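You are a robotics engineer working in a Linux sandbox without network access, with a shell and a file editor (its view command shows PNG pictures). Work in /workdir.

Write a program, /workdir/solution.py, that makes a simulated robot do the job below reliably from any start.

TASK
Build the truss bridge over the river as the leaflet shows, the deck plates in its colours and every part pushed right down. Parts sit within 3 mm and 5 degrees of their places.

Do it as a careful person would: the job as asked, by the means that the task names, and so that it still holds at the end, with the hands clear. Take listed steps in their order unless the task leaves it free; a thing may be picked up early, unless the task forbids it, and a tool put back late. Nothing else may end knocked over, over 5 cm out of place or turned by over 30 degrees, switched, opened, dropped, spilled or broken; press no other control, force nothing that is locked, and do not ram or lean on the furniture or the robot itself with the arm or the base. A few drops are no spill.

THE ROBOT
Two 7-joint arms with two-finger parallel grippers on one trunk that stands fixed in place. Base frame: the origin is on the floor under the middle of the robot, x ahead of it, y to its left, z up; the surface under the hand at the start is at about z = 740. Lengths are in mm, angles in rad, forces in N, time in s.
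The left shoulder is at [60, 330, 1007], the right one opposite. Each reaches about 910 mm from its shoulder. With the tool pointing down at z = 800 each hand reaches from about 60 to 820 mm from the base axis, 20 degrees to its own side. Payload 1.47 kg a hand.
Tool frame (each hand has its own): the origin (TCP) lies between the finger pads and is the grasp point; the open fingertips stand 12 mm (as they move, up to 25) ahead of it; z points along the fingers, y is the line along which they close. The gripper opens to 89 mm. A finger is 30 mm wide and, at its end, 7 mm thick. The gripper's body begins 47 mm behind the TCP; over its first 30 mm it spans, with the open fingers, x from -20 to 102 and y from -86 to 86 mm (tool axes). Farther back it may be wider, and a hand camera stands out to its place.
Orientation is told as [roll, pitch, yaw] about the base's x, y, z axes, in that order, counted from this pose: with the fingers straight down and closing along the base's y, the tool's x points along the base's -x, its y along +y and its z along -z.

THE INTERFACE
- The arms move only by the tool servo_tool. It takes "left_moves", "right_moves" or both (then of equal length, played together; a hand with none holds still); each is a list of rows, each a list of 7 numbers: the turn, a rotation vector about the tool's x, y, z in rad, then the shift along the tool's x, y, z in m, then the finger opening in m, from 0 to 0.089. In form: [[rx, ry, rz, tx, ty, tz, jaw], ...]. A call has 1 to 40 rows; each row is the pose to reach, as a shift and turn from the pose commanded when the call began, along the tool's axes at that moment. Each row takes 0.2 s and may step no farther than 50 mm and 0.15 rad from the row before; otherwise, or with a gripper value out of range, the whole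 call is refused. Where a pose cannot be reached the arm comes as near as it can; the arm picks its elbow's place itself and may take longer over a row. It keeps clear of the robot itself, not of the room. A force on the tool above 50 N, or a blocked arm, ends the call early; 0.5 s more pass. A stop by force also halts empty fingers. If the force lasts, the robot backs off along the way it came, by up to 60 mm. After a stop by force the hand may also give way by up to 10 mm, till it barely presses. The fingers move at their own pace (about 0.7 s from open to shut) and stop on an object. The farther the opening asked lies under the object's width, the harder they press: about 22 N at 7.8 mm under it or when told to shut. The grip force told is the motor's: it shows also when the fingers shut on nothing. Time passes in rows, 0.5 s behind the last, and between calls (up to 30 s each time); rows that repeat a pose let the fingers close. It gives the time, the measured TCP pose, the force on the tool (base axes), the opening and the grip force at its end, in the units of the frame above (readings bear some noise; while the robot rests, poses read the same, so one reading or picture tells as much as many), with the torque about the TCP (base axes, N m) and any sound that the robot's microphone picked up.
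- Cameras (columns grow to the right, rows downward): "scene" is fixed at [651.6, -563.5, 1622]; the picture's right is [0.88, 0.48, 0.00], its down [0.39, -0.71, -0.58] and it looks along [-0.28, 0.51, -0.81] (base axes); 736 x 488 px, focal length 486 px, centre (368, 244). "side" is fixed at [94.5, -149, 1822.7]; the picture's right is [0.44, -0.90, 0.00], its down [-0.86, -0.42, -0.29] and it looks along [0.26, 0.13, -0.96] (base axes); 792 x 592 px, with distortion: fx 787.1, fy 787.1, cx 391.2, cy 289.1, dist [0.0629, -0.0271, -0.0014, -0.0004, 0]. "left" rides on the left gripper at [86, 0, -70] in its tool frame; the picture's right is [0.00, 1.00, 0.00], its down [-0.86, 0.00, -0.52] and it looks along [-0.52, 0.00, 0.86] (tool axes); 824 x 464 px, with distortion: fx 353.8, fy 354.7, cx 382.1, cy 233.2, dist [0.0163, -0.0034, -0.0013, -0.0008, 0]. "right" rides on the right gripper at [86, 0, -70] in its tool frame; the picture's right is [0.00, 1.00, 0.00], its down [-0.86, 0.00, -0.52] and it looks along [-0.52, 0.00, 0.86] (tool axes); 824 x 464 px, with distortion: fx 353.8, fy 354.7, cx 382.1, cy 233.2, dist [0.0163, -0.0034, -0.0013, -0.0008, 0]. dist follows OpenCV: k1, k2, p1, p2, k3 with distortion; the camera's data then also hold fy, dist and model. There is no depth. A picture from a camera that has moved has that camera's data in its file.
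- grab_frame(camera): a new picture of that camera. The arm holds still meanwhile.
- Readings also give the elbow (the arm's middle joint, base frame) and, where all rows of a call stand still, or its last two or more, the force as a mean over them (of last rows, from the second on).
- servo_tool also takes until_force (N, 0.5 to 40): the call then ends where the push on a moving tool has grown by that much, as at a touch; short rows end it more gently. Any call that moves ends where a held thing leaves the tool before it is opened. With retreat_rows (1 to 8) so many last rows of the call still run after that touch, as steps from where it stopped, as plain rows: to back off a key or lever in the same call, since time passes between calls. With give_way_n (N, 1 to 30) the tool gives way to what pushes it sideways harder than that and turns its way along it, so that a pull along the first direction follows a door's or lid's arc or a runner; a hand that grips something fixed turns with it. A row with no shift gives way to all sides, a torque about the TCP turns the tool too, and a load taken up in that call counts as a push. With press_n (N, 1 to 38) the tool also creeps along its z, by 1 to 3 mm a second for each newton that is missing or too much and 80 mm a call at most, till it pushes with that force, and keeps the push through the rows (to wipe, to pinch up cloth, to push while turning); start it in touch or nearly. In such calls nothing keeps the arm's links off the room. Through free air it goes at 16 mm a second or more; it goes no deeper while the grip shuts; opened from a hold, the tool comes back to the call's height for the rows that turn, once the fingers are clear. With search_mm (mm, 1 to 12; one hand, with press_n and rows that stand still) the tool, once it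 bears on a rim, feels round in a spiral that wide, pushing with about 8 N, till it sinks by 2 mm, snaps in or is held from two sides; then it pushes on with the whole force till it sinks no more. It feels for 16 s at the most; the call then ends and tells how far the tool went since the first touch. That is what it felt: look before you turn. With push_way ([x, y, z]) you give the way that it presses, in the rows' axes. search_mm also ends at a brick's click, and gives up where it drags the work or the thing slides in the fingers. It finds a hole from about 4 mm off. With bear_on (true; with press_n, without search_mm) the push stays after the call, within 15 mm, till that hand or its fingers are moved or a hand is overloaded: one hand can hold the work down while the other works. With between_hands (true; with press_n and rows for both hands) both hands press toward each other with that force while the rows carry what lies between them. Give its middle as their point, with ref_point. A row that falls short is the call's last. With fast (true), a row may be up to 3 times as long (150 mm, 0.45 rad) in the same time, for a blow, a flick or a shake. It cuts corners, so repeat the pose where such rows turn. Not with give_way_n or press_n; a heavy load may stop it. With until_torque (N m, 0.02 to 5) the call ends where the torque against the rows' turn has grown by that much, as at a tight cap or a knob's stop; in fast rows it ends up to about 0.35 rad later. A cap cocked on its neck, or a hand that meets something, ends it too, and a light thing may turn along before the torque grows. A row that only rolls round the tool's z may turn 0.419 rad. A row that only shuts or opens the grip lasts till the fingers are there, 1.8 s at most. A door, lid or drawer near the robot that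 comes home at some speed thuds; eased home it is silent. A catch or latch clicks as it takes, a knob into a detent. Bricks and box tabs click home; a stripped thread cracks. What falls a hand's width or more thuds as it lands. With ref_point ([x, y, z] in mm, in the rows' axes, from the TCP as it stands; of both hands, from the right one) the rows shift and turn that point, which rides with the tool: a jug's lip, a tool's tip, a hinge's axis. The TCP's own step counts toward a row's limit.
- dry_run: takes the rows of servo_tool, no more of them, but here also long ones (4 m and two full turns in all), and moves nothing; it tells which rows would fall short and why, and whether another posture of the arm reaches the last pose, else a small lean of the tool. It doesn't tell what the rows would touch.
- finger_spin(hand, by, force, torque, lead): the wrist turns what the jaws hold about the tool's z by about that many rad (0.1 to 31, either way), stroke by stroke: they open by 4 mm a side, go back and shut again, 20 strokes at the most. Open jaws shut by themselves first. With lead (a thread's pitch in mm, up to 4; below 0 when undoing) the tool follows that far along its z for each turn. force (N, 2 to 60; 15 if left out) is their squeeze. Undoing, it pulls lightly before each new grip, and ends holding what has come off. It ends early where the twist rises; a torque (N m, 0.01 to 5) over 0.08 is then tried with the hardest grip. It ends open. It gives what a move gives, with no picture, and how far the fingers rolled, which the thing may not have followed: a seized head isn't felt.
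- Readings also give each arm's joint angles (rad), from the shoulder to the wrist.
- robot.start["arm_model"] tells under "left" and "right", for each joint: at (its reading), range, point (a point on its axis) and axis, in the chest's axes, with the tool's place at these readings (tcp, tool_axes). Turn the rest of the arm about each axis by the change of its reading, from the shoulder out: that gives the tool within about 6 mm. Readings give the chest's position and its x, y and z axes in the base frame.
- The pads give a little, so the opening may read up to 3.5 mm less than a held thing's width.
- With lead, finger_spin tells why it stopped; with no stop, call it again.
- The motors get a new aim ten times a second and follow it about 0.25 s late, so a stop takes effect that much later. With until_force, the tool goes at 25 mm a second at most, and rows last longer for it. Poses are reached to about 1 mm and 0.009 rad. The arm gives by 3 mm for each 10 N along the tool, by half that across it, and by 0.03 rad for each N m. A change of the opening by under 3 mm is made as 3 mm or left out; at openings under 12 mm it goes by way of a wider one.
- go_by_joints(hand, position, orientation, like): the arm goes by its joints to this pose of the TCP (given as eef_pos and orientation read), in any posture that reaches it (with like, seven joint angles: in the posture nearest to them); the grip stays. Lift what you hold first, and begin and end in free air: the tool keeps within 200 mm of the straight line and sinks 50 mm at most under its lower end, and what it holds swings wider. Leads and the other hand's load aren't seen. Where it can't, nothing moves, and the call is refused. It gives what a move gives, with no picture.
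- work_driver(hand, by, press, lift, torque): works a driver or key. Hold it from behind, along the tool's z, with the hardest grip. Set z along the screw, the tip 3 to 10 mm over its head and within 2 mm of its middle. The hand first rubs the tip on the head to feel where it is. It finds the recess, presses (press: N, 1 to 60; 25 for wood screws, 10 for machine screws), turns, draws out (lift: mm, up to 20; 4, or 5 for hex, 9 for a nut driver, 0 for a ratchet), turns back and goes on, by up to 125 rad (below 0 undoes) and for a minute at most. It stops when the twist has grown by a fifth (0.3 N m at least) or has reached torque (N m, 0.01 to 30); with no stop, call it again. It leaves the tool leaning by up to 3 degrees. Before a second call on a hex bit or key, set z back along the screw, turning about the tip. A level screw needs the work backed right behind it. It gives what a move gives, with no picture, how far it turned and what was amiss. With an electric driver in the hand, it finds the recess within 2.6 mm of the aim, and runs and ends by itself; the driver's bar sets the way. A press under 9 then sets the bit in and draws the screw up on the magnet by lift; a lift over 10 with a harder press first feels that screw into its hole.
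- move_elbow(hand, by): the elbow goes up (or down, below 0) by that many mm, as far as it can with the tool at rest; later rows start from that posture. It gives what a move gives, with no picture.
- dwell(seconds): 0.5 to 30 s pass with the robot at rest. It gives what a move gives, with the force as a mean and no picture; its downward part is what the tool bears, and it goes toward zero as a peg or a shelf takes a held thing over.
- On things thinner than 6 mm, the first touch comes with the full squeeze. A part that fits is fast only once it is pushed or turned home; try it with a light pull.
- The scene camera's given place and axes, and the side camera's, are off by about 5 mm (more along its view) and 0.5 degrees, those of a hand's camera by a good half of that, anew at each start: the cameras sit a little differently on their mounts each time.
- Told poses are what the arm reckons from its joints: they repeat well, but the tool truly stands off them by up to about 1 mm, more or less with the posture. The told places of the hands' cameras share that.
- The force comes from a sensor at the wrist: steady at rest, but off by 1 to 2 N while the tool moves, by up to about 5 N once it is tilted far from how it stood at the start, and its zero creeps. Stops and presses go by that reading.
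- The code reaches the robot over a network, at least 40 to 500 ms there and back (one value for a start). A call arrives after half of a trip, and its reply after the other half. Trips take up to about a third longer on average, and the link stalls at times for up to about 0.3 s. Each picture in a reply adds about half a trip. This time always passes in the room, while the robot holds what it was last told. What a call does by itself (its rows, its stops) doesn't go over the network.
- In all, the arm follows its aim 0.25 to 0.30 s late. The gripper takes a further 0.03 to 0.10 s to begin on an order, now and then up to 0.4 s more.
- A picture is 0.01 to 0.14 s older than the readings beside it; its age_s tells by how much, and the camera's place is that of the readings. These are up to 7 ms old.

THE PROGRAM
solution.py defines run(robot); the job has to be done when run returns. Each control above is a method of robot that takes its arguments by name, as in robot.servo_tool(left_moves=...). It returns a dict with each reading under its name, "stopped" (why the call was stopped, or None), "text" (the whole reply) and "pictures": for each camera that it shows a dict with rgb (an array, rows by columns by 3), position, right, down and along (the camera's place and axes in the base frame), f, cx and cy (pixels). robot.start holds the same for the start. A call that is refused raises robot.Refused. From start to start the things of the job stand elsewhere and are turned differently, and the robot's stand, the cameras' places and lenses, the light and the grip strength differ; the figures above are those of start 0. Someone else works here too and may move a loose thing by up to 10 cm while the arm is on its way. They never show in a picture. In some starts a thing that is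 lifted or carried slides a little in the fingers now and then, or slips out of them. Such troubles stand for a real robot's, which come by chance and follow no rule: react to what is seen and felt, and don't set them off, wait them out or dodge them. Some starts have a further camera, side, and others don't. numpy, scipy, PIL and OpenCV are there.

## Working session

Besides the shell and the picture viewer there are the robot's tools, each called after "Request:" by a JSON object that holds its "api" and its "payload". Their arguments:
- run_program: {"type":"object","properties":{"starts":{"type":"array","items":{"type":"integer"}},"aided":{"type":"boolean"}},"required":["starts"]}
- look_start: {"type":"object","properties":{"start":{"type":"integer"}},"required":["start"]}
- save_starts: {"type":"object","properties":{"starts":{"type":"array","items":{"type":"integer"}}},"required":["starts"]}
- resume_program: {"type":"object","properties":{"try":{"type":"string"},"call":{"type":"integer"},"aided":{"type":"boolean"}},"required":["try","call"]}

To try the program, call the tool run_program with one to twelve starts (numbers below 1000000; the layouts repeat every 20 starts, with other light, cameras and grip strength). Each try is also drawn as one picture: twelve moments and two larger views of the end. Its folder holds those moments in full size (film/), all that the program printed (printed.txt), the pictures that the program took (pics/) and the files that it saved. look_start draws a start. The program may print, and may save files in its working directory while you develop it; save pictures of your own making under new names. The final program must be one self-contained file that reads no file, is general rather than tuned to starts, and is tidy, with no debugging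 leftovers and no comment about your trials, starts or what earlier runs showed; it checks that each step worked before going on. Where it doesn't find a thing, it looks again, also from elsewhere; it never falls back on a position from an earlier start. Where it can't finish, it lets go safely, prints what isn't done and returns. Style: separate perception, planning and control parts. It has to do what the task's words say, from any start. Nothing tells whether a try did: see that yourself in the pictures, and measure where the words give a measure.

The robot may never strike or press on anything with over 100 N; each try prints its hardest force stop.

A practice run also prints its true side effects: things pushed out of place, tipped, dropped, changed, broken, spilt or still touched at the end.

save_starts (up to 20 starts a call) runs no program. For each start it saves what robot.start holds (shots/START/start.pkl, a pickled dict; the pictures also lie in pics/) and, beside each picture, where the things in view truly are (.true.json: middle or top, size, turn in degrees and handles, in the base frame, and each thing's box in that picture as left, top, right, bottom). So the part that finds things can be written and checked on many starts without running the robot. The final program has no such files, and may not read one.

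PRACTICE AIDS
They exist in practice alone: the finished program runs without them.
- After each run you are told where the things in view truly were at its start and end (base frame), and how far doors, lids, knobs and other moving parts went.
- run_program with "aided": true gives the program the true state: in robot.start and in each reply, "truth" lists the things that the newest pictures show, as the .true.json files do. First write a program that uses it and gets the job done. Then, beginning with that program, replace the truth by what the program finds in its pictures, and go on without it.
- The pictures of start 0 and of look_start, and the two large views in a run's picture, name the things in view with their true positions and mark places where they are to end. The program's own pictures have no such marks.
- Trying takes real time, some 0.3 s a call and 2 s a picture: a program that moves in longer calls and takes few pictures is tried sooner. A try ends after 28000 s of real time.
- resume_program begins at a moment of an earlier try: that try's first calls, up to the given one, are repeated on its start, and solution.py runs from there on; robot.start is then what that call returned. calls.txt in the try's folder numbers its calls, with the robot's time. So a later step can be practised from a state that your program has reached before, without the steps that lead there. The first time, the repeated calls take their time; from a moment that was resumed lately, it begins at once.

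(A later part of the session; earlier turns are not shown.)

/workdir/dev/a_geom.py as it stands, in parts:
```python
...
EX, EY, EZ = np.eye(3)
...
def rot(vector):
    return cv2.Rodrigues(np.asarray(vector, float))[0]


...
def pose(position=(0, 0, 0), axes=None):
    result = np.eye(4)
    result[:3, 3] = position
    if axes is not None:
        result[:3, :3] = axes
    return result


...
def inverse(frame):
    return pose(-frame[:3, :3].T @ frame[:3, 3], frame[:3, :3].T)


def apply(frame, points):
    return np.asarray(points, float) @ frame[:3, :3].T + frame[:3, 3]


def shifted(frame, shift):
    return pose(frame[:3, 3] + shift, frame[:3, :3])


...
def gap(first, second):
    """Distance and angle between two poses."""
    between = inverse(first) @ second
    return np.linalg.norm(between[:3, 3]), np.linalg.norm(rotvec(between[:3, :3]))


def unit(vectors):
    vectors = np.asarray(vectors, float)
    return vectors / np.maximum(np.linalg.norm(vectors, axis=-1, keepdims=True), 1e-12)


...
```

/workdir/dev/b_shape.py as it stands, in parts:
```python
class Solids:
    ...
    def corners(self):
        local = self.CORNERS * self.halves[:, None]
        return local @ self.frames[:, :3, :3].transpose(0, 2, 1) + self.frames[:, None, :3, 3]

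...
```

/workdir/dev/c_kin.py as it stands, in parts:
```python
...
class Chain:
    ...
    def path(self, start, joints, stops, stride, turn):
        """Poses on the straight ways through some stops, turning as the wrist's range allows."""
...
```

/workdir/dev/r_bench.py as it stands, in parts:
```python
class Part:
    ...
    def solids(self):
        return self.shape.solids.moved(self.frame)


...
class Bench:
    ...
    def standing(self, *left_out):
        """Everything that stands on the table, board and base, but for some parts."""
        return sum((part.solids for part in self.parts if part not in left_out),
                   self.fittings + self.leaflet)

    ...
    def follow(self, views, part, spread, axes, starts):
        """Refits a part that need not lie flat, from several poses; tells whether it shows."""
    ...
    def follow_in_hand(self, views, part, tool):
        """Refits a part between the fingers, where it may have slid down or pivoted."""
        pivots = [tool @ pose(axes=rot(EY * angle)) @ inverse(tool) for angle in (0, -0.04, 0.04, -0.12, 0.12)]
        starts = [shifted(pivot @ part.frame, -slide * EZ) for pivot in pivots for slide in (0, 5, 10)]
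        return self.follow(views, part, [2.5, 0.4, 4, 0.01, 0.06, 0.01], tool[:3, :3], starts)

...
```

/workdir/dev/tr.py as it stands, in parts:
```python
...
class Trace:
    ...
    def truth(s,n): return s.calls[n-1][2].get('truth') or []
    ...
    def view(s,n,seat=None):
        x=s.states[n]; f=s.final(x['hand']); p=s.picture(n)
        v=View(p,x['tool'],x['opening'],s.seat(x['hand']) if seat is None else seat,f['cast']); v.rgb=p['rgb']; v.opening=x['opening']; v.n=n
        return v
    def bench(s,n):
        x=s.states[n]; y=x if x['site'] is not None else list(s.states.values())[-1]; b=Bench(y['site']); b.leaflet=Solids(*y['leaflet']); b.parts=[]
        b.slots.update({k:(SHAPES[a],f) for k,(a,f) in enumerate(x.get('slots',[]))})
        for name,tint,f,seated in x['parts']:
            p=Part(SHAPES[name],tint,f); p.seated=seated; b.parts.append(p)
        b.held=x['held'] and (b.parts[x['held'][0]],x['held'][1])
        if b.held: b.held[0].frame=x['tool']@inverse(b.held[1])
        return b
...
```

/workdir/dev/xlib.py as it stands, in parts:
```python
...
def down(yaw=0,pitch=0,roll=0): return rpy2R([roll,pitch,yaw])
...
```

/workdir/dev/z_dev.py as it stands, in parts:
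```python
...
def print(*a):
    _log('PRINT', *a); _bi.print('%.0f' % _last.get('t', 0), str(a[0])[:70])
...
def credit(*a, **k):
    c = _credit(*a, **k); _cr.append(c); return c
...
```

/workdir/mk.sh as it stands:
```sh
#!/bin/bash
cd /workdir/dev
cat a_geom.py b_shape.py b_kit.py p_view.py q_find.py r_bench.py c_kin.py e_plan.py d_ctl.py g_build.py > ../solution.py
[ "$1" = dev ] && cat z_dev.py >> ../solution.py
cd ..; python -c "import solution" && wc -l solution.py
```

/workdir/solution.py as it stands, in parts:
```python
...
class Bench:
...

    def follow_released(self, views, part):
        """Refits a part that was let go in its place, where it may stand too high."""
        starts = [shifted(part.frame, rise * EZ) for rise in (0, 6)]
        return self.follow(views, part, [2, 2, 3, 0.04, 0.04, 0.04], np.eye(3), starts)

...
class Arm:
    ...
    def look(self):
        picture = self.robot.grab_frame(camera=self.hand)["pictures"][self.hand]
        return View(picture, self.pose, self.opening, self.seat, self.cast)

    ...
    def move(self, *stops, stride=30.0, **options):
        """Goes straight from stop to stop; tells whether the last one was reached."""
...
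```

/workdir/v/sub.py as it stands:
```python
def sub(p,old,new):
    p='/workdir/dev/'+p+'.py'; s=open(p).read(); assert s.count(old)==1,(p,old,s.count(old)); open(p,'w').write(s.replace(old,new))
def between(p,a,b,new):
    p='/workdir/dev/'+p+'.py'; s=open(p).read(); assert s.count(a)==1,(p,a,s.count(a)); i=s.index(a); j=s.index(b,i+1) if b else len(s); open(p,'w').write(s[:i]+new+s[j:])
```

View /workdir/v/a.png

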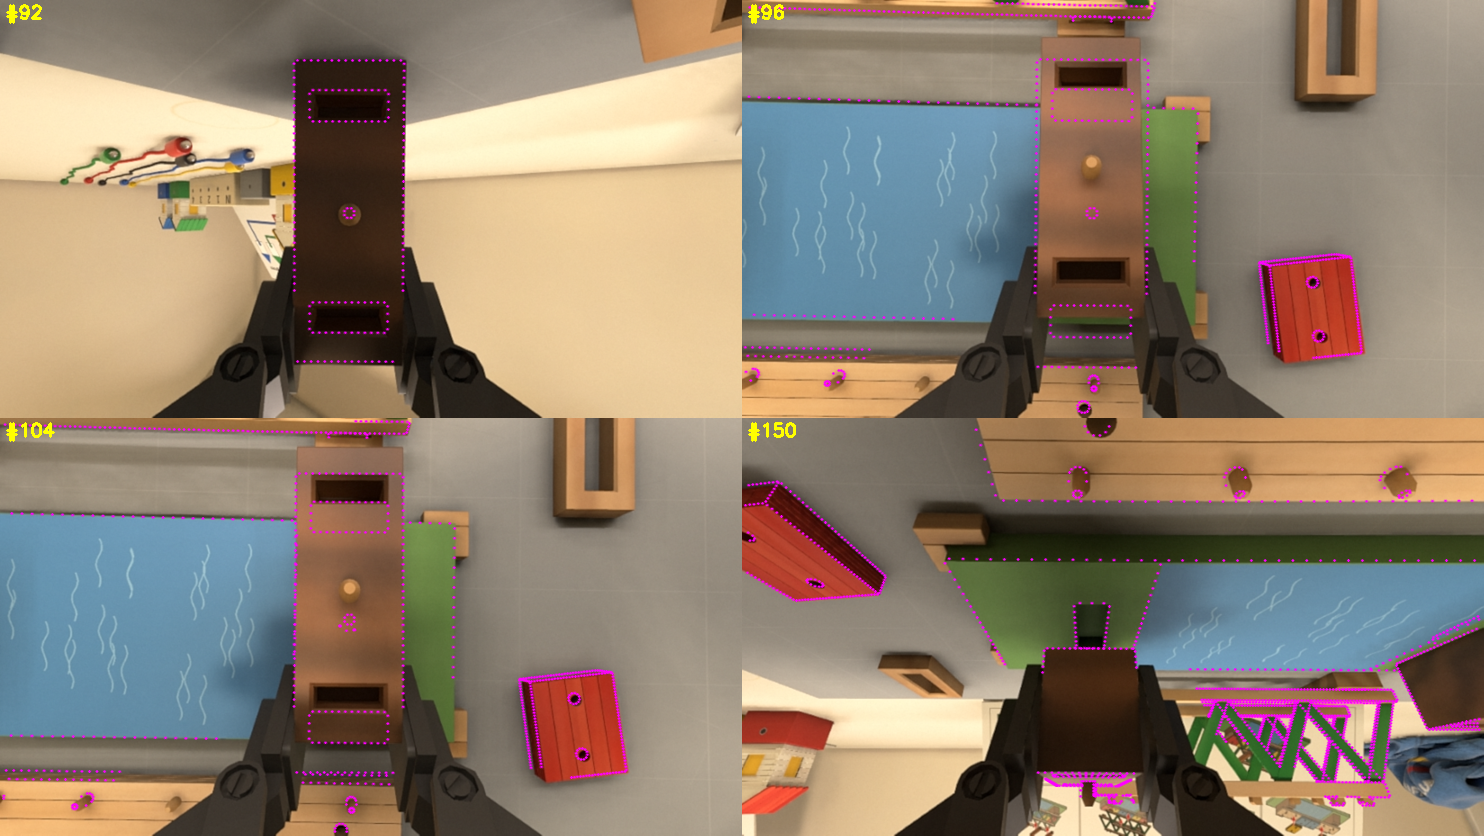

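```bash
cd /workdir && cat dev/tr.py v/sub.py; grep -n "follow_in_hand" dev/*.py
```

```text
# offline access to traces:  from tr import *;  T=Trace('009_start101')
import sys,os,glob,pickle,numpy as np,cv2,time
sys.path.insert(0,'/workdir/dev'); sys.path.insert(0,'/workdir')
from data import code,draw,draw_solids,G,true_pose,NAME
from mont import mont
exec(code('a_geom','b_shape','b_kit','p_view','q_find','r_bench','c_kin','e_plan','d_ctl','g_build'),globals()); G.update(globals())
np.set_printoptions(precision=2,suppress=True,linewidth=190)
SHAPES={s.name:s for s in (BASE,PIER,GIRDER,PLATE,TRUSS,TIE)}
class Trace:
    def __init__(s,run):
        s.dir=f'/workdir/runs/{run}'; s.start,s.calls,st=pickle.load(open(s.dir+'/trace.pkl','rb')); s.states={x['call']:x for x in st}
        s.files=sorted([f for f in glob.glob(s.dir+'/pics/*.png') if not os.path.basename(f).startswith('000')],key=lambda f:int(os.path.basename(f).split('_')[0]))
        s.file=dict(zip(s.states,s.files))
    def picture(s,n):
        p=dict(next(iter(s.calls[n-1][2]['pictures'].values()))); p['rgb']=cv2.imread(s.file[n])[:,:,::-1]; return p
    def truth(s,n): return s.calls[n-1][2].get('truth') or []
    def final(s,hand): return [x for x in s.states.values() if x['hand']==hand][-1]
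    def seat(s,hand):
        f=s.final(hand)
        if 'seat' in f: return f['seat']
        if hand not in s.__dict__:
            N=[n for n in s.states if s.states[n]['hand']==hand][:5]; p=s.picture(N[0])
            seat=inverse(s.states[N[0]]['tool'])@pose(p['position'],Rotation.from_matrix(np.array([p[k] for k in('right','down','along')]).T).as_matrix())
            s.__dict__[hand]=calibrate([s.view(n,seat) for n in N[1:]],seat,list(s.states.values())[-1]['site'])
        return s.__dict__[hand][0]
    def view(s,n,seat=None):
        x=s.states[n]; f=s.final(x['hand']); p=s.picture(n)
        v=View(p,x['tool'],x['opening'],s.seat(x['hand']) if seat is None else seat,f['cast']); v.rgb=p['rgb']; v.opening=x['opening']; v.n=n
        return v
    def bench(s,n):
        x=s.states[n]; y=x if x['site'] is not None else list(s.states.values())[-1]; b=Bench(y['site']); b.leaflet=Solids(*y['leaflet']); b.parts=[]
        b.slots.update({k:(SHAPES[a],f) for k,(a,f) in enumerate(x.get('slots',[]))})
        for name,tint,f,seated in x['parts']:
            p=Part(SHAPES[name],tint,f); p.seated=seated; b.parts.append(p)
        b.held=x['held'] and (b.parts[x['held'][0]],x['held'][1])
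        if b.held: b.held[0].frame=x['tool']@inverse(b.held[1])
        return b
    def chains(s):
        S=s.start; return {h:Chain(S['arm_model'][h],pose(S['chest position'],np.array(S['chest axes']).T)) for h in HANDS}
    def show(s,n,k=1,marks=True):
        v=s.view(n); b=s.bench(n)
        im=draw(v,[(p.shape,p.frame) for p in b.parts]+[(BASE,b.site)] if marks else [],k,blockers=b.standing().grown(-0.3))
        cv2.putText(im,f'#{n}',(5,18),0,0.6,(0,255,255),2); return im
if __name__=='__main__':   # tr.py run marks cols scale n...
    T=Trace(sys.argv[1]); mont([T.show(int(n),float(sys.argv[4]),sys.argv[2]=='1') for n in sys.argv[5:]],'/workdir/v/a.png',int(sys.argv[3]))
def sub(p,old,new):
    p='/workdir/dev/'+p+'.py'; s=open(p).read(); assert s.count(old)==1,(p,old,s.count(old)); open(p,'w').write(s.replace(old,new))
def between(p,a,b,new):
    p='/workdir/dev/'+p+'.py'; s=open(p).read(); assert s.count(a)==1,(p,a,s.count(a)); i=s.index(a); j=s.index(b,i+1) if b else len(s); open(p,'w').write(s[:i]+new+s[j:])
dev/g_build.py:208:        self.bench.follow_in_hand(views, part, tool)
dev/g_build.py:219:                not self.bench.follow_in_hand([arm.look()], part, arm.pose):
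dev/r_bench.py:217:    def follow_in_hand(self, views, part, tool):
```

```bash
cd /workdir && export OMP_NUM_THREADS=1 OPENBLAS_NUM_THREADS=1 && cat > v/n1.py <<'E'
import sys; sys.path.insert(0,'/workdir/dev')
from tr import *
TN={'pier':'bridge pier','girder':'pegged girder','plate':'deck plate','truss':'side truss','tie':'notched tie'}
def new(b,views,part,tool,origin):
    pivots=[tool@pose(axes=rot(EY*a))@inverse(tool) for a in (0,-0.04,0.04,-0.12,0.12)]
    earlier=-part.frame[:3,:3]@origin[2,:3]
    ways=[-EZ] if earlier[2]<-0.8 else [-EZ,earlier,unit(earlier-EZ)]
    slides=[np.zeros(3)]+[far*way for way in ways for far in (5,10,15)]
    starts=[shifted(p@part.frame,s) for p in pivots for s in slides]
    return b.follow(views,part,[2.5,0.4,4,0.01,0.06,0.01],tool[:3,:3],starts)
runs=sorted(sum((glob.glob(f'runs/{p}_start*') for p in sys.argv[3:]),[]))
for run in runs[int(sys.argv[1])::int(sys.argv[2])]:
    T=Trace(run[5:]); N=list(T.states); origin=None; k=0; tt=[0,0]
    for m,n in zip(N,N[1:]):
        x=T.states[n]
        if not x['held']: continue
        first=not T.states[m]['held']
        if first: origin=T.states[m]['parts'][x['held'][0]][2] if len(T.states[m]['parts'])>x['held'][0] else None
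        if not first or origin is None: continue
        res=[]
        for j in (0,1):
            b=T.bench(n); part=b.held[0]; v=[T.view(n)]; f0=part.frame; t0=time.time()
            new(b,v,part,x['tool'],origin) if j else b.follow_in_hand(v,part,x['tool'])
            tt[j]+=time.time()-t0
            res.append((credit(v,part.shape,part.tint,part.frame,b.standing(part)),part.frame))
        k+=1
        if gap(res[0][1],res[1][1])[0]>1:
            c=part.shape.solids.corners().reshape(-1,3); c=(c.min(0)+c.max(0))/2
            tr=[t['centre'] for t in T.truth(n) if t['name']==TN[part.shape.name]]
            print(run[5:],n,part.shape.name,*['%.2f %s err %s'%(w,(f-f0)[:3,3].round(1),min((apply(f,c)-t for t in tr),key=np.linalg.norm,default=np.zeros(1)).round(1)) for w,f in res],sep=' | ',flush=True)
    print(run[5:],k,np.round(tt),flush=True)
E
python v/n1.py 0 2 022 021 > v/n1a.txt 2>&1 & python v/n1.py 1 2 022 021 > v/n1b.txt 2>&1; wait; cat v/n1a.txt v/n1b.txt
```

```text
021_start322 14 [ 8. 14.]
021_start325 18 [ 8. 14.]
021_start327 19 [ 8. 14.]
021_start329 17 [ 7. 14.]
021_start334 16 [5. 8.]
021_start336 18 [6. 9.]
022_start402 16 [5. 7.]
022_start405 14 [5. 6.]
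022_start407 15 [5. 7.]
022_start409 15 [5. 7.]
022_start414 17 [5. 8.]
022_start416 17 [5. 8.]
021_start324 19 [ 8. 12.]
021_start326 | 132 | pier | 0.57 [-1.8  1.6 -3.3] err [ 0.7 -0.8 -1.1] | 0.75 [-2.   1.7 -2.3] err [ 0.6 -0.7 -0.1]
021_start326 18 [ 8. 13.]
021_start328 18 [ 8. 12.]
021_start331 16 [7. 9.]
021_start335 14 [5. 8.]
021_start339 | 92 | pier | 0.74 [ 0.2 -2.9 -4.4] err [-0.6 -2.6 -5. ] | 0.76 [-0.1 -4.6 -5.2] err [-0.9 -4.2 -5.8]
021_start339 7 [2. 5.]
022_start403 15 [5. 7.]
022_start406 17 [5. 9.]
022_start408 15 [5. 7.]
022_start411 15 [5. 6.]
022_start415 | 96 | pier | 0.50 [ 2.7  0.2 -5.9] err [0.] | 0.70 [10.9  0.3 -6.8] err [0.]
022_start415 16 [5. 8.]
022_start419 17 [5. 8.]
```

```bash
cd /workdir && python - <<'E'
import sys; sys.path.insert(0,'v')
from sub import *
between('r_bench','    def follow_in_hand(','    def follow_released(','''    def follow_in_hand(self, views, part, tool, origin):
        """Refits a part between the fingers, where it may have pivoted or slid down.

        One that was tipped since it lay at `origin` may also have slid the way that was down before.
        """
        before = -part.frame[:3, :3] @ origin[2, :3]
        ways = [-EZ] if before[2] < -0.8 else [-EZ, before, unit(before - EZ)]
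        slides = [np.zeros(3)] + [far * way for way in ways for far in (5, 10, 15)]
        pivots = [tool @ pose(axes=rot(EY * angle)) @ inverse(tool) for angle in (0, -0.04, 0.04, -0.12, 0.12)]
        starts = [shifted(pivot @ part.frame, slide) for pivot in pivots for slide in slides]
        return self.follow(views, part, [2.5, 0.4, 4, 0.01, 0.06, 0.01], tool[:3, :3], starts)

''')
sub('g_build','self.bench.follow_in_hand(views, part, tool)','self.bench.follow_in_hand(views, part, tool, self.move.origin)')
sub('g_build','self.bench.follow_in_hand([arm.look()], part, arm.pose):','self.bench.follow_in_hand([arm.look()], part, arm.pose, move.origin):')
E
./mk.sh dev; awk 'length>115' solution.py | grep -v "_log\|_wrap\|_[a-z]*\[" | head
```

```text
2236 solution.py
    "green": np.vstack([apply(TRUSS.solids.frames[k], grid((0, -18, 18), [0], [0])) for k in np.arange(4, 12) % 8]),
    if not _rng: _rng.append(np.random.default_rng(int(1000 * abs(s.arms['left'].cast[0] + s.arms['right'].seat[0, 3])) % 99991))
    if r.random() < _DROPS.get(name, 0) and _dropped.count(name) < (2 if name in ('plate', 'tie') else 1): _armed.extend([0 if r.random() < 0.12 else 1, r.random(), name, move.width])
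                if dropping: rep['stopped'] = 'INJECTED: the held thing left the tool; the commanded pose is now the measured one'
            light = dict(rep); light['pictures'] = {c: {a: b for a, b in p.items() if a != 'rgb'} for c, p in (rep.get('pictures') or {}).items()}
_NAMES = {'base': 'river base', 'pier': 'bridge pier', 'girder': 'pegged girder', 'plate': 'deck plate', 'truss': 'side truss', 'tie': 'notched tie'}
    c = _centre(part.shape, frame); s = '%s %s at %s tilt %.1f' % (part.tint, part.shape.name, c, np.degrees(np.arccos(np.clip(frame[2, 2], -1, 1))))
        t = min(T, key=lambda t: np.linalg.norm(t['centre'] - c)); s += ' | err %s truetilt %s' % (c - t['centre'], t['tilt'])
    _states.append(dict(call=len(_calls), hand=arm.hand, seat=arm.seat, cast=arm.cast, tool=arm.pose, opening=arm.opening, site=b.bench and b.bench.site, leaflet=b.bench and (b.bench.leaflet.frames, b.bench.leaflet.halves),
                        slots=[(k.name, f) for k, f in b.bench.slots.values()] if b.bench else [], parts=[(p.shape.name, p.tint, p.frame, p.seated) for p in (b.bench.parts if b.bench else [])]))
```

Request:
{"api": "run_program", "payload": {"starts": [420,421,424,430,432,433,437,438,435,426,434,431], "aided": false}}

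```text
start 420: the program ran to its end; ended at 571 s after 332 calls; force stops 0; side effects: none; picture: runs/023_start420/film.png
truly, at the start (base frame, mm): bridge pier middle [470.0, 295.0, 782.0], turned -90.0 degrees; bridge pier middle [476.0, -255.0, 780.0], turned -132.0 degrees; pegged girder middle [269.0, 60.0, 760.0], turned -90.0 degrees; deck plate middle [312.0, -389.0, 745.0], turned 70.0 degrees; deck plate middle [313.0, 414.0, 756.0], turned 69.0 degrees; deck plate middle [409.0, 382.0, 756.0], turned 38.0 degrees; deck plate middle [565.0, -327.0, 751.0], turned 166.0 degrees; deck plate middle [371.0, -172.0, 756.0], turned 103.0 degrees; deck plate middle [628.0, 334.0, 745.0], turned 116.0 degrees; side truss middle [473.0, 60.0, 798.0], turned -90.0 degrees; side truss middle [523.0, 60.0, 798.0], turned -90.0 degrees; notched tie middle [341.0, 265.0, 759.0], turned 101.0 degrees; notched tie middle [320.0, 327.0, 759.0], turned -90.0 degrees; notched tie middle [559.0, -241.0, 748.0], turned 2.0 degrees; river base middle [370.0, 60.0, 758.0], turned -90.0 degrees; bridge project board middle [395.0, 60.0, 752.0], turned -90.0 degrees
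truly, at the end (base frame, mm): bridge pier middle [370.0, 165.0, 785.0], turned -90.0 degrees; bridge pier middle [370.0, -45.0, 785.0], turned -90.0 degrees; pegged girder middle [370.0, 60.0, 814.0], turned -90.0 degrees; deck plate middle [369.0, -49.0, 820.0], turned 90.0 degrees; deck plate middle [370.0, 126.0, 820.0], turned 90.0 degrees; deck plate middle [369.0, 82.0, 820.0], turned -91.0 degrees; deck plate middle [369.0, 39.0, 820.0], turned -90.0 degrees; deck plate middle [370.0, -6.0, 820.0], turned 90.0 degrees; deck plate middle [371.0, 171.0, 820.0], turned 89.0 degrees; side truss middle [339.0, 60.0, 839.0], turned -90.0 degrees; side truss middle [401.0, 60.0, 839.0], turned -90.0 degrees; notched tie middle [370.0, 135.0, 882.0], turned 90.0 degrees; notched tie middle [369.0, 60.0, 882.0], turned -90.0 degrees; notched tie middle [370.0, -15.0, 882.0], turned 90.0 degrees; red plug middle [496.0, -469.0, 747.0], turned -1.0 degrees; green plug middle [466.0, -569.0, 747.0], turned -1.0 degrees
570 The bridge is built.

start 421: the program ran to its end; ended at 783 s after 419 calls; force stops 0; side effects: none; picture: runs/023_start421/film.png
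truly, at the start (base frame, mm): bridge pier middle [374.0, 345.0, 780.0], turned -176.0 degrees; bridge pier middle [282.0, -210.0, 780.0], turned 149.0 degrees; pegged girder middle [269.0, 10.0, 760.0], turned -90.0 degrees; deck plate middle [429.0, -379.0, 753.0], turned 115.0 degrees; deck plate middle [305.0, 345.0, 756.0], turned -90.0 degrees; deck plate middle [443.0, 342.0, 756.0], turned -151.0 degrees; deck plate middle [560.0, -305.0, 753.0], turned -126.0 degrees; deck plate middle [337.0, -334.0, 756.0], turned 59.0 degrees; deck plate middle [586.0, 287.0, 745.0], turned 70.0 degrees; side truss middle [473.0, 10.0, 798.0], turned -90.0 degrees; side truss middle [523.0, 10.0, 798.0], turned -90.0 degrees; notched tie middle [346.0, 237.0, 759.0], turned 107.0 degrees; notched tie middle [320.0, 277.0, 759.0], turned -90.0 degrees; notched tie middle [370.0, -221.0, 759.0], turned 38.0 degrees; bridge leaflet middle [673.0, -5.0, 873.0], turned -88.0 degrees; bridge project board middle [395.0, 10.0, 752.0], turned -90.0 degrees
truly, at the end (base frame, mm): bridge pier middle [370.0, 115.0, 785.0], turned 90.0 degrees; bridge pier middle [371.0, -95.0, 785.0], turned 90.0 degrees; pegged girder middle [370.0, 9.0, 814.0], turned -90.0 degrees; deck plate middle [371.0, -101.0, 820.0], turned 90.0 degrees; deck plate middle [369.0, 75.0, 820.0], turned -90.0 degrees; deck plate middle [370.0, 31.0, 820.0], turned 90.0 degrees; deck plate middle [370.0, -13.0, 820.0], turned -90.0 degrees; deck plate middle [371.0, -57.0, 820.0], turned 90.0 degrees; deck plate middle [369.0, 119.0, 820.0], turned 90.0 degrees; side truss middle [339.0, 10.0, 839.0], turned 90.0 degrees; side truss middle [401.0, 11.0, 839.0], turned -90.0 degrees; notched tie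 middle [370.0, 85.0, 882.0], turned 90.0 degrees; notched tie middle [370.0, 11.0, 882.0], turned -90.0 degrees; notched tie middle [370.0, -64.0, 882.0], turned 90.0 degrees; red plug middle [496.0, -519.0, 747.0], turned -1.0 degrees; green plug middle [466.0, -619.0, 747.0], turned -1.0 degrees
143 The part slipped out of the fingers.
484 The part slipped out of the fingers.
783 The bridge is built.

start 424: the program ran to its end; ended at 714 s after 404 calls; force stops 0; side effects: none; picture: runs/023_start424/film.png
truly, at the start (base frame, mm): bridge pier middle [318.0, 288.0, 780.0], turned 81.0 degrees; bridge pier middle [539.0, -244.0, 781.0], turned -95.0 degrees; pegged girder middle [269.0, 10.0, 760.0], turned -90.0 degrees; deck plate middle [339.0, -237.0, 756.0], turned -65.0 degrees; deck plate middle [305.0, 345.0, 756.0], turned -90.0 degrees; deck plate middle [412.0, 386.0, 756.0], turned -75.0 degrees; deck plate middle [383.0, -431.0, 745.0], turned 37.0 degrees; deck plate middle [283.0, -349.0, 756.0], turned -4.0 degrees; deck plate middle [532.0, 387.0, 756.0], turned -132.0 degrees; side truss middle [473.0, 10.0, 798.0], turned -90.0 degrees; side truss middle [523.0, 10.0, 798.0], turned -90.0 degrees; notched tie middle [320.0, 228.0, 759.0], turned -90.0 degrees; notched tie middle [323.0, 191.0, 759.0], turned 91.0 degrees; notched tie middle [244.0, -293.0, 759.0], turned 83.0 degrees; river base middle [370.0, 10.0, 758.0], turned -90.0 degrees; bridge project board middle [395.0, 10.0, 752.0], turned -90.0 degrees
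truly, at the end (base frame, mm): bridge pier middle [370.0, 116.0, 785.0], turned 90.0 degrees; bridge pier middle [369.0, -94.0, 785.0], turned -90.0 degrees; pegged girder middle [369.0, 11.0, 814.0], turned -90.0 degrees; deck plate middle [368.0, -99.0, 820.0], turned -90.0 degrees; deck plate middle [369.0, 77.0, 820.0], turned -90.0 degrees; deck plate middle [369.0, 33.0, 820.0], turned -90.0 degrees; deck plate middle [369.0, -11.0, 820.0], turned 90.0 degrees; deck plate middle [369.0, -55.0, 820.0], turned -90.0 degrees; deck plate middle [369.0, 121.0, 820.0], turned -89.0 degrees; side truss middle [339.0, 12.0, 839.0], turned -90.0 degrees; side truss middle [401.0, 11.0, 839.0], turned -90.0 degrees; notched tie middle [370.0, 86.0, 882.0], turned -90.0 degrees; notched tie middle [370.0, 11.0, 882.0], turned -90.0 degrees; notched tie middle [369.0, -63.0, 882.0], turned 90.0 degrees; red plug middle [496.0, -519.0, 747.0], turned -1.0 degrees; green plug middle [466.0, -619.0, 747.0], turned -1.0 degrees
649 The tie would not go into its place.
714 The bridge is built.

start 430: the program ran to its end; ended at 838 s after 387 calls; force stops 0; side effects: none; picture: runs/023_start430/film.png
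truly, at the start (base frame, mm): bridge pier middle [548.0, 204.0, 780.0], turned 168.0 degrees; bridge pier middle [522.0, -513.0, 769.0], turned 127.0 degrees; pegged girder middle [269.0, -90.0, 760.0], turned -90.0 degrees; deck plate middle [394.0, -551.0, 745.0], turned 180.0 degrees; deck plate middle [277.0, 289.0, 756.0], turned -56.0 degrees; deck plate middle [368.0, 248.0, 756.0], turned -171.0 degrees; deck plate middle [474.0, -418.0, 756.0], turned 102.0 degrees; deck plate middle [251.0, -496.0, 751.0], turned 32.0 degrees; deck plate middle [446.0, 240.0, 756.0], turned 50.0 degrees; side truss middle [473.0, -90.0, 798.0], turned -90.0 degrees; side truss middle [523.0, -90.0, 798.0], turned -90.0 degrees; notched tie middle [360.0, 99.0, 759.0], turned 85.0 degrees; notched tie middle [347.0, 173.0, 759.0], turned -66.0 degrees; notched tie middle [246.0, -339.0, 759.0], turned -21.0 degrees; bridge leaflet middle [668.0, -105.0, 873.0], turned -92.0 degrees; bridge project board middle [395.0, -90.0, 752.0], turned -90.0 degrees
truly, at the end (base frame, mm): bridge pier middle [371.0, 15.0, 785.0], turned 90.0 degrees; bridge pier middle [370.0, -195.0, 785.0], turned 90.0 degrees; pegged girder middle [370.0, -90.0, 814.0], turned 90.0 degrees; deck plate middle [369.0, -199.0, 820.0], turned -90.0 degrees; deck plate middle [370.0, -24.0, 820.0], turned -89.0 degrees; deck plate middle [370.0, -68.0, 820.0], turned 91.0 degrees; deck plate middle [370.0, -112.0, 820.0], turned 90.0 degrees; deck plate middle [370.0, -155.0, 820.0], turned 90.0 degrees; deck plate middle [371.0, 20.0, 820.0], turned 91.0 degrees; side truss middle [340.0, -90.0, 839.0], turned -90.0 degrees; side truss middle [402.0, -89.0, 839.0], turned -90.0 degrees; notched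 tie middle [370.0, -90.0, 882.0], turned -90.0 degrees; notched tie middle [371.0, -14.0, 882.0], turned -90.0 degrees; notched tie middle [370.0, -164.0, 882.0], turned 90.0 degrees; red plug middle [496.0, -619.0, 747.0], turned -1.0 degrees; folded blue t-shirt middle [580.0, 451.0, 771.0], turned -89.0 degrees
211 The fingers met something on their way to the girder.
838 The bridge is built.

start 432: the program ran to its end; ended at 632 s after 333 calls; force stops 0; side effects: none; picture: runs/023_start432/film.png
truly, at the start (base frame, mm): bridge pier middle [480.0, 205.0, 780.0], turned -84.0 degrees; bridge pier middle [546.0, -266.0, 781.0], turned 52.0 degrees; pegged girder middle [319.0, 10.0, 760.0], turned -90.0 degrees; deck plate middle [419.0, -440.0, 745.0], turned 44.0 degrees; deck plate middle [329.0, 347.0, 756.0], turned -169.0 degrees; deck plate middle [422.0, 377.0, 756.0], turned 175.0 degrees; deck plate middle [584.0, -362.0, 756.0], turned -13.0 degrees; deck plate middle [381.0, -271.0, 756.0], turned 93.0 degrees; deck plate middle [584.0, 293.0, 756.0], turned -22.0 degrees; side truss middle [523.0, 10.0, 798.0], turned -90.0 degrees; side truss middle [573.0, 10.0, 798.0], turned -90.0 degrees; notched tie middle [377.0, 216.0, 759.0], turned -60.0 degrees; notched tie middle [347.0, 286.0, 759.0], turned -81.0 degrees; notched tie middle [292.0, -177.0, 759.0], turned 47.0 degrees; river base middle [420.0, 10.0, 758.0], turned -90.0 degrees; bridge project board middle [445.0, 10.0, 752.0], turned -90.0 degrees
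truly, at the end (base frame, mm): bridge pier middle [419.0, 114.0, 785.0], turned -89.0 degrees; bridge pier middle [421.0, -96.0, 785.0], turned 91.0 degrees; pegged girder middle [420.0, 9.0, 814.0], turned -89.0 degrees; deck plate middle [421.0, -101.0, 820.0], turned 91.0 degrees; deck plate middle [419.0, 75.0, 820.0], turned 91.0 degrees; deck plate middle [420.0, 31.0, 820.0], turned 91.0 degrees; deck plate middle [420.0, -13.0, 820.0], turned 91.0 degrees; deck plate middle [421.0, -57.0, 820.0], turned 91.0 degrees; deck plate middle [418.0, 119.0, 820.0], turned 90.0 degrees; side truss middle [389.0, 9.0, 839.0], turned -90.0 degrees; side truss middle [451.0, 11.0, 839.0], turned -90.0 degrees; notched tie middle [420.0, 84.0, 882.0], turned -88.0 degrees; notched tie middle [420.0, 10.0, 882.0], turned -88.0 degrees; notched tie middle [421.0, -65.0, 882.0], turned 92.0 degrees; red plug middle [546.0, -519.0, 747.0], turned -1.0 degrees; green plug middle [516.0, -619.0, 747.0], turned -1.0 degrees
632 The bridge is built.

start 433: the program ran to its end; ended at 630 s after 338 calls; force stops 0; side effects: none; picture: runs/023_start433/film.png
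truly, at the start (base frame, mm): bridge pier middle [534.0, 376.0, 780.0], turned -176.0 degrees; bridge pier middle [549.0, -219.0, 780.0], turned -55.0 degrees; pegged girder middle [258.0, -6.0, 760.0], turned 81.0 degrees; deck plate middle [377.0, -298.0, 756.0], turned -163.0 degrees; deck plate middle [281.0, 431.0, 756.0], turned -146.0 degrees; deck plate middle [358.0, 422.0, 756.0], turned 136.0 degrees; deck plate middle [409.0, -417.0, 745.0], turned -170.0 degrees; deck plate middle [305.0, -336.0, 752.0], turned -76.0 degrees; deck plate middle [442.0, 370.0, 756.0], turned -169.0 degrees; side truss middle [473.0, 60.0, 798.0], turned -90.0 degrees; side truss middle [523.0, 60.0, 798.0], turned -90.0 degrees; notched tie middle [320.0, 278.0, 759.0], turned -90.0 degrees; notched tie middle [331.0, 335.0, 759.0], turned -114.0 degrees; notched tie middle [351.0, -192.0, 759.0], turned -177.0 degrees; river base middle [370.0, 60.0, 758.0], turned -90.0 degrees; bridge project board middle [395.0, 60.0, 752.0], turned -90.0 degrees
truly, at the end (base frame, mm): bridge pier middle [370.0, 164.0, 785.0], turned 89.0 degrees; bridge pier middle [369.0, -46.0, 785.0], turned -91.0 degrees; pegged girder middle [369.0, 59.0, 814.0], turned 90.0 degrees; deck plate middle [369.0, -51.0, 820.0], turned -91.0 degrees; deck plate middle [370.0, 125.0, 820.0], turned 90.0 degrees; deck plate middle [369.0, 81.0, 820.0], turned 90.0 degrees; deck plate middle [369.0, 37.0, 820.0], turned -91.0 degrees; deck plate middle [369.0, -6.0, 820.0], turned -89.0 degrees; deck plate middle [370.0, 170.0, 820.0], turned 89.0 degrees; side truss middle [339.0, 61.0, 839.0], turned -90.0 degrees; side truss middle [401.0, 59.0, 839.0], turned -90.0 degrees; notched tie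 middle [370.0, 135.0, 882.0], turned -91.0 degrees; notched tie middle [369.0, 60.0, 882.0], turned -91.0 degrees; notched tie middle [369.0, -15.0, 882.0], turned -91.0 degrees; red plug middle [496.0, -469.0, 747.0], turned -1.0 degrees; green plug middle [466.0, -569.0, 747.0], turned -1.0 degrees
630 The bridge is built.

start 437: the program ran to its end; ended at 649 s after 326 calls; force stops 0; side effects: none; picture: runs/023_start437/film.png
truly, at the start (base frame, mm): bridge pier middle [526.0, 397.0, 780.0], turned -5.0 degrees; bridge pier middle [520.0, -175.0, 782.0], turned -90.0 degrees; pegged girder middle [319.0, 60.0, 760.0], turned -90.0 degrees; deck plate middle [473.0, -241.0, 756.0], turned -120.0 degrees; deck plate middle [355.0, 395.0, 756.0], turned -90.0 degrees; deck plate middle [445.0, 395.0, 756.0], turned -90.0 degrees; deck plate middle [640.0, -269.0, 745.0], turned -18.0 degrees; deck plate middle [409.0, -151.0, 756.0], turned -130.0 degrees; deck plate middle [614.0, 319.0, 753.0], turned 72.0 degrees; side truss middle [523.0, 60.0, 798.0], turned -90.0 degrees; side truss middle [573.0, 60.0, 798.0], turned -90.0 degrees; notched tie middle [331.0, 266.0, 759.0], turned 97.0 degrees; notched tie middle [416.0, 333.0, 759.0], turned -69.0 degrees; notched tie middle [495.0, -353.0, 748.0], turned 86.0 degrees; river base middle [420.0, 60.0, 758.0], turned -90.0 degrees; bridge project board middle [445.0, 60.0, 752.0], turned -90.0 degrees
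truly, at the end (base frame, mm): bridge pier middle [421.0, 165.0, 785.0], turned -90.0 degrees; bridge pier middle [421.0, -45.0, 785.0], turned -90.0 degrees; pegged girder middle [421.0, 60.0, 814.0], turned -90.0 degrees; deck plate middle [420.0, -51.0, 820.0], turned -90.0 degrees; deck plate middle [422.0, 125.0, 820.0], turned -90.0 degrees; deck plate middle [421.0, 81.0, 820.0], turned -90.0 degrees; deck plate middle [420.0, 37.0, 820.0], turned 89.0 degrees; deck plate middle [420.0, -7.0, 820.0], turned -91.0 degrees; deck plate middle [421.0, 170.0, 820.0], turned 90.0 degrees; side truss middle [390.0, 59.0, 839.0], turned -90.0 degrees; side truss middle [452.0, 59.0, 839.0], turned -90.0 degrees; notched tie middle [421.0, 134.0, 882.0], turned 90.0 degrees; notched tie middle [421.0, -16.0, 882.0], turned -90.0 degrees; notched tie middle [421.0, 59.0, 882.0], turned 90.0 degrees; red plug middle [546.0, -469.0, 747.0], turned -1.0 degrees; green plug middle [516.0, -569.0, 747.0], turned -1.0 degrees
649 The bridge is built.

start 438: the program ran to its end; ended at 671 s after 358 calls; force stops 0; side effects: none; picture: runs/023_start438/film.png
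truly, at the start (base frame, mm): bridge pier middle [636.0, 359.0, 769.0], turned 19.0 degrees; bridge pier middle [303.0, -290.0, 780.0], turned -19.0 degrees; pegged girder middle [319.0, 60.0, 760.0], turned -90.0 degrees; deck plate middle [419.0, -403.0, 745.0], turned -177.0 degrees; deck plate middle [347.0, 329.0, 756.0], turned 43.0 degrees; deck plate middle [439.0, 421.0, 756.0], turned -177.0 degrees; deck plate middle [533.0, -311.0, 756.0], turned -52.0 degrees; deck plate middle [318.0, -163.0, 756.0], turned -140.0 degrees; deck plate middle [562.0, 373.0, 756.0], turned 168.0 degrees; side truss middle [523.0, 60.0, 798.0], turned -90.0 degrees; side truss middle [573.0, 60.0, 798.0], turned -90.0 degrees; notched tie middle [541.0, 246.0, 759.0], turned 52.0 degrees; notched tie middle [451.0, 341.0, 759.0], turned -80.0 degrees; notched tie middle [408.0, -175.0, 759.0], turned 28.0 degrees; river base middle [420.0, 60.0, 758.0], turned -90.0 degrees; bridge project board middle [445.0, 60.0, 752.0], turned -90.0 degrees
truly, at the end (base frame, mm): bridge pier middle [421.0, 165.0, 785.0], turned -90.0 degrees; bridge pier middle [419.0, -45.0, 785.0], turned 90.0 degrees; pegged girder middle [420.0, 60.0, 814.0], turned -91.0 degrees; deck plate middle [419.0, -50.0, 820.0], turned -91.0 degrees; deck plate middle [421.0, 126.0, 820.0], turned 90.0 degrees; deck plate middle [420.0, 82.0, 820.0], turned 89.0 degrees; deck plate middle [420.0, 38.0, 820.0], turned -90.0 degrees; deck plate middle [419.0, -6.0, 820.0], turned -91.0 degrees; deck plate middle [421.0, 169.0, 820.0], turned 90.0 degrees; side truss middle [389.0, 61.0, 839.0], turned -90.0 degrees; side truss middle [451.0, 60.0, 839.0], turned -90.0 degrees; notched tie middle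 [421.0, 135.0, 882.0], turned 90.0 degrees; notched tie middle [420.0, 61.0, 882.0], turned -90.0 degrees; notched tie middle [420.0, -14.0, 882.0], turned 90.0 degrees; red plug middle [546.0, -469.0, 747.0], turned -1.0 degrees; green plug middle [516.0, -569.0, 747.0], turned -1.0 degrees
671 The bridge is built.

start 435: the program ran to its end; ended at 785 s after 432 calls; force stops 0; side effects: none; picture: runs/023_start435/film.png
truly, at the start (base frame, mm): bridge pier middle [396.0, 274.0, 781.0], turned 130.0 degrees; bridge pier middle [560.0, -375.0, 756.0], turned 89.0 degrees; pegged girder middle [269.0, 60.0, 760.0], turned -90.0 degrees; deck plate middle [323.0, -165.0, 756.0], turned -82.0 degrees; deck plate middle [283.0, 407.0, 756.0], turned -134.0 degrees; deck plate middle [358.0, 360.0, 756.0], turned 71.0 degrees; deck plate middle [380.0, -314.0, 756.0], turned 172.0 degrees; deck plate middle [272.0, -393.0, 745.0], turned 119.0 degrees; deck plate middle [470.0, 419.0, 756.0], turned 4.0 degrees; side truss middle [473.0, 60.0, 798.0], turned -90.0 degrees; side truss middle [523.0, 60.0, 798.0], turned -90.0 degrees; notched tie middle [527.0, 344.0, 759.0], turned 72.0 degrees; notched tie middle [292.0, 275.0, 759.0], turned -99.0 degrees; notched tie middle [233.0, -244.0, 757.0], turned -138.0 degrees; river base middle [370.0, 60.0, 758.0], turned -90.0 degrees; bridge project board middle [395.0, 60.0, 752.0], turned -90.0 degrees
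truly, at the end (base frame, mm): bridge pier middle [370.0, 165.0, 785.0], turned -90.0 degrees; bridge pier middle [369.0, -45.0, 785.0], turned 90.0 degrees; pegged girder middle [370.0, 60.0, 814.0], turned -90.0 degrees; deck plate middle [369.0, -50.0, 820.0], turned -90.0 degrees; deck plate middle [370.0, 126.0, 820.0], turned 90.0 degrees; deck plate middle [370.0, 82.0, 820.0], turned 90.0 degrees; deck plate middle [369.0, 38.0, 820.0], turned -90.0 degrees; deck plate middle [369.0, -6.0, 820.0], turned 90.0 degrees; deck plate middle [369.0, 170.0, 820.0], turned -90.0 degrees; side truss middle [338.0, 61.0, 839.0], turned -90.0 degrees; side truss middle [400.0, 60.0, 839.0], turned -90.0 degrees; notched tie middle [369.0, 60.0, 882.0], turned 89.0 degrees; notched tie middle [370.0, 136.0, 882.0], turned -91.0 degrees; notched tie middle [369.0, -14.0, 882.0], turned -91.0 degrees; red plug middle [496.0, -469.0, 747.0], turned -1.0 degrees; green plug middle [466.0, -569.0, 747.0], turned -1.0 degrees
102 The part slipped out of the fingers.
353 The fingers did not close on the plate.
785 The bridge is built.

start 426: the program ran to its end; ended at 813 s after 422 calls; force stops 0; side effects: none; picture: runs/023_start426/film.png
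truly, at the start (base frame, mm): bridge pier middle [409.0, 262.0, 767.0], turned -87.0 degrees; bridge pier middle [367.0, -266.0, 767.0], turned -40.0 degrees; pegged girder middle [269.0, -40.0, 760.0], turned -90.0 degrees; deck plate middle [421.0, -489.0, 745.0], turned -3.0 degrees; deck plate middle [305.0, 295.0, 756.0], turned -90.0 degrees; deck plate middle [400.0, 338.0, 756.0], turned -41.0 degrees; deck plate middle [541.0, -373.0, 756.0], turned 156.0 degrees; deck plate middle [250.0, -484.0, 745.0], turned 12.0 degrees; deck plate middle [518.0, 299.0, 756.0], turned 134.0 degrees; side truss middle [473.0, -40.0, 798.0], turned -90.0 degrees; side truss middle [523.0, -40.0, 798.0], turned -90.0 degrees; notched tie middle [378.0, 150.0, 759.0], turned 84.0 degrees; notched tie middle [299.0, 223.0, 759.0], turned -76.0 degrees; notched tie middle [486.0, -460.0, 754.0], turned -168.0 degrees; bridge leaflet middle [671.0, 0.0, 873.0], turned -90.0 degrees; river base middle [370.0, -40.0, 758.0], turned -90.0 degrees
truly, at the end (base frame, mm): bridge pier middle [370.0, 64.0, 785.0], turned 90.0 degrees; bridge pier middle [370.0, -146.0, 785.0], turned -90.0 degrees; pegged girder middle [370.0, -40.0, 814.0], turned -90.0 degrees; deck plate middle [370.0, -150.0, 820.0], turned 89.0 degrees; deck plate middle [370.0, 25.0, 820.0], turned -90.0 degrees; deck plate middle [370.0, -18.0, 820.0], turned -91.0 degrees; deck plate middle [370.0, -62.0, 820.0], turned -91.0 degrees; deck plate middle [369.0, -106.0, 820.0], turned 90.0 degrees; deck plate middle [371.0, 69.0, 820.0], turned 90.0 degrees; side truss middle [339.0, -40.0, 839.0], turned -90.0 degrees; side truss middle [401.0, -40.0, 839.0], turned -90.0 degrees; notched tie middle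 [371.0, -40.0, 882.0], turned -90.0 degrees; notched tie middle [370.0, 35.0, 882.0], turned -90.0 degrees; notched tie middle [370.0, -115.0, 882.0], turned -90.0 degrees; red plug middle [496.0, -569.0, 747.0], turned -1.0 degrees; folded blue t-shirt middle [580.0, 501.0, 771.0], turned -89.0 degrees
812 The bridge is built.

start 434: the program ran to its end; ended at 718 s after 399 calls; force stops 0; side effects: none; picture: runs/023_start434/film.png
truly, at the start (base frame, mm): bridge pier middle [470.0, 195.0, 782.0], turned -90.0 degrees; bridge pier middle [391.0, -307.0, 780.0], turned 25.0 degrees; pegged girder middle [253.0, 9.0, 760.0], turned 85.0 degrees; deck plate middle [389.0, -466.0, 745.0], turned -142.0 degrees; deck plate middle [305.0, 295.0, 756.0], turned -90.0 degrees; deck plate middle [390.0, 311.0, 756.0], turned 6.0 degrees; deck plate middle [543.0, -355.0, 756.0], turned 54.0 degrees; deck plate middle [295.0, -336.0, 756.0], turned 38.0 degrees; deck plate middle [455.0, 300.0, 756.0], turned 171.0 degrees; side truss middle [473.0, -40.0, 798.0], turned -90.0 degrees; side truss middle [523.0, -40.0, 798.0], turned -90.0 degrees; notched tie middle [576.0, 287.0, 746.0], turned -179.0 degrees; notched tie middle [307.0, 195.0, 759.0], turned -45.0 degrees; notched tie middle [286.0, -250.0, 759.0], turned 116.0 degrees; river base middle [370.0, -40.0, 758.0], turned -90.0 degrees; bridge project board middle [395.0, -40.0, 752.0], turned -90.0 degrees
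truly, at the end (base frame, mm): bridge pier middle [371.0, 64.0, 785.0], turned -90.0 degrees; bridge pier middle [371.0, -146.0, 785.0], turned 90.0 degrees; pegged girder middle [370.0, -40.0, 814.0], turned 90.0 degrees; deck plate middle [370.0, -150.0, 820.0], turned -90.0 degrees; deck plate middle [370.0, 26.0, 820.0], turned -91.0 degrees; deck plate middle [370.0, -18.0, 820.0], turned -89.0 degrees; deck plate middle [370.0, -62.0, 820.0], turned 90.0 degrees; deck plate middle [370.0, -106.0, 820.0], turned 90.0 degrees; deck plate middle [370.0, 70.0, 820.0], turned 90.0 degrees; side truss middle [340.0, -40.0, 839.0], turned -90.0 degrees; side truss middle [402.0, -40.0, 839.0], turned -90.0 degrees; notched tie middle [370.0, -40.0, 882.0], turned -89.0 degrees; notched tie middle [371.0, 35.0, 882.0], turned -90.0 degrees; notched tie middle [371.0, -115.0, 882.0], turned 90.0 degrees; red plug middle [496.0, -569.0, 747.0], turned -1.0 degrees; folded blue t-shirt middle [580.0, 501.0, 771.0], turned -89.0 degrees
238 The part slipped out of the fingers.
718 The bridge is built.

start 431: the program ran to its end; ended at 899 s after 460 calls; force stops 0; side effects: none; picture: runs/023_start431/film.png
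truly, at the start (base frame, mm): bridge pier middle [498.0, 320.0, 780.0], turned 175.0 degrees; bridge pier middle [432.0, -183.0, 780.0], turned -35.0 degrees; pegged girder middle [419.0, 60.0, 760.0], turned -90.0 degrees; deck plate middle [517.0, -257.0, 756.0], turned 35.0 degrees; deck plate middle [435.0, 377.0, 756.0], turned -2.0 degrees; deck plate middle [571.0, 370.0, 756.0], turned 89.0 degrees; deck plate middle [672.0, -309.0, 756.0], turned -11.0 degrees; deck plate middle [408.0, -322.0, 756.0], turned 168.0 degrees; deck plate middle [806.0, 300.0, 745.0], turned 0.0 degrees; side truss middle [623.0, 60.0, 798.0], turned -90.0 degrees; side truss middle [673.0, 60.0, 798.0], turned -90.0 degrees; notched tie middle [568.0, 435.0, 759.0], turned 127.0 degrees; notched tie middle [655.0, 411.0, 759.0], turned 34.0 degrees; notched tie middle [561.0, -374.0, 748.0], turned -112.0 degrees; river base middle [520.0, 60.0, 758.0], turned -90.0 degrees; bridge project board middle [545.0, 60.0, 752.0], turned -90.0 degrees
truly, at the end (base frame, mm): bridge pier middle [519.0, 165.0, 785.0], turned 90.0 degrees; bridge pier middle [519.0, -45.0, 785.0], turned -90.0 degrees; pegged girder middle [519.0, 60.0, 814.0], turned -90.0 degrees; deck plate middle [518.0, -50.0, 820.0], turned 90.0 degrees; deck plate middle [519.0, 125.0, 820.0], turned -90.0 degrees; deck plate middle [518.0, 81.0, 820.0], turned 90.0 degrees; deck plate middle [519.0, 38.0, 820.0], turned 90.0 degrees; deck plate middle [519.0, -6.0, 820.0], turned -90.0 degrees; deck plate middle [519.0, 170.0, 820.0], turned -90.0 degrees; side truss middle [488.0, 60.0, 839.0], turned -90.0 degrees; side truss middle [550.0, 59.0, 839.0], turned -90.0 degrees; notched tie middle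 [519.0, 134.0, 882.0], turned 90.0 degrees; notched tie middle [519.0, 59.0, 882.0], turned -90.0 degrees; notched tie middle [519.0, -15.0, 882.0], turned -90.0 degrees; red plug middle [646.0, -469.0, 747.0], turned -1.0 degrees; green plug middle [616.0, -569.0, 747.0], turned -1.0 degrees
196 No part can be brought to the girder at (0, 0) on the base.
564 The plate would not go into its place.
831 The tie would not go into its place.
899 The bridge is built.
```

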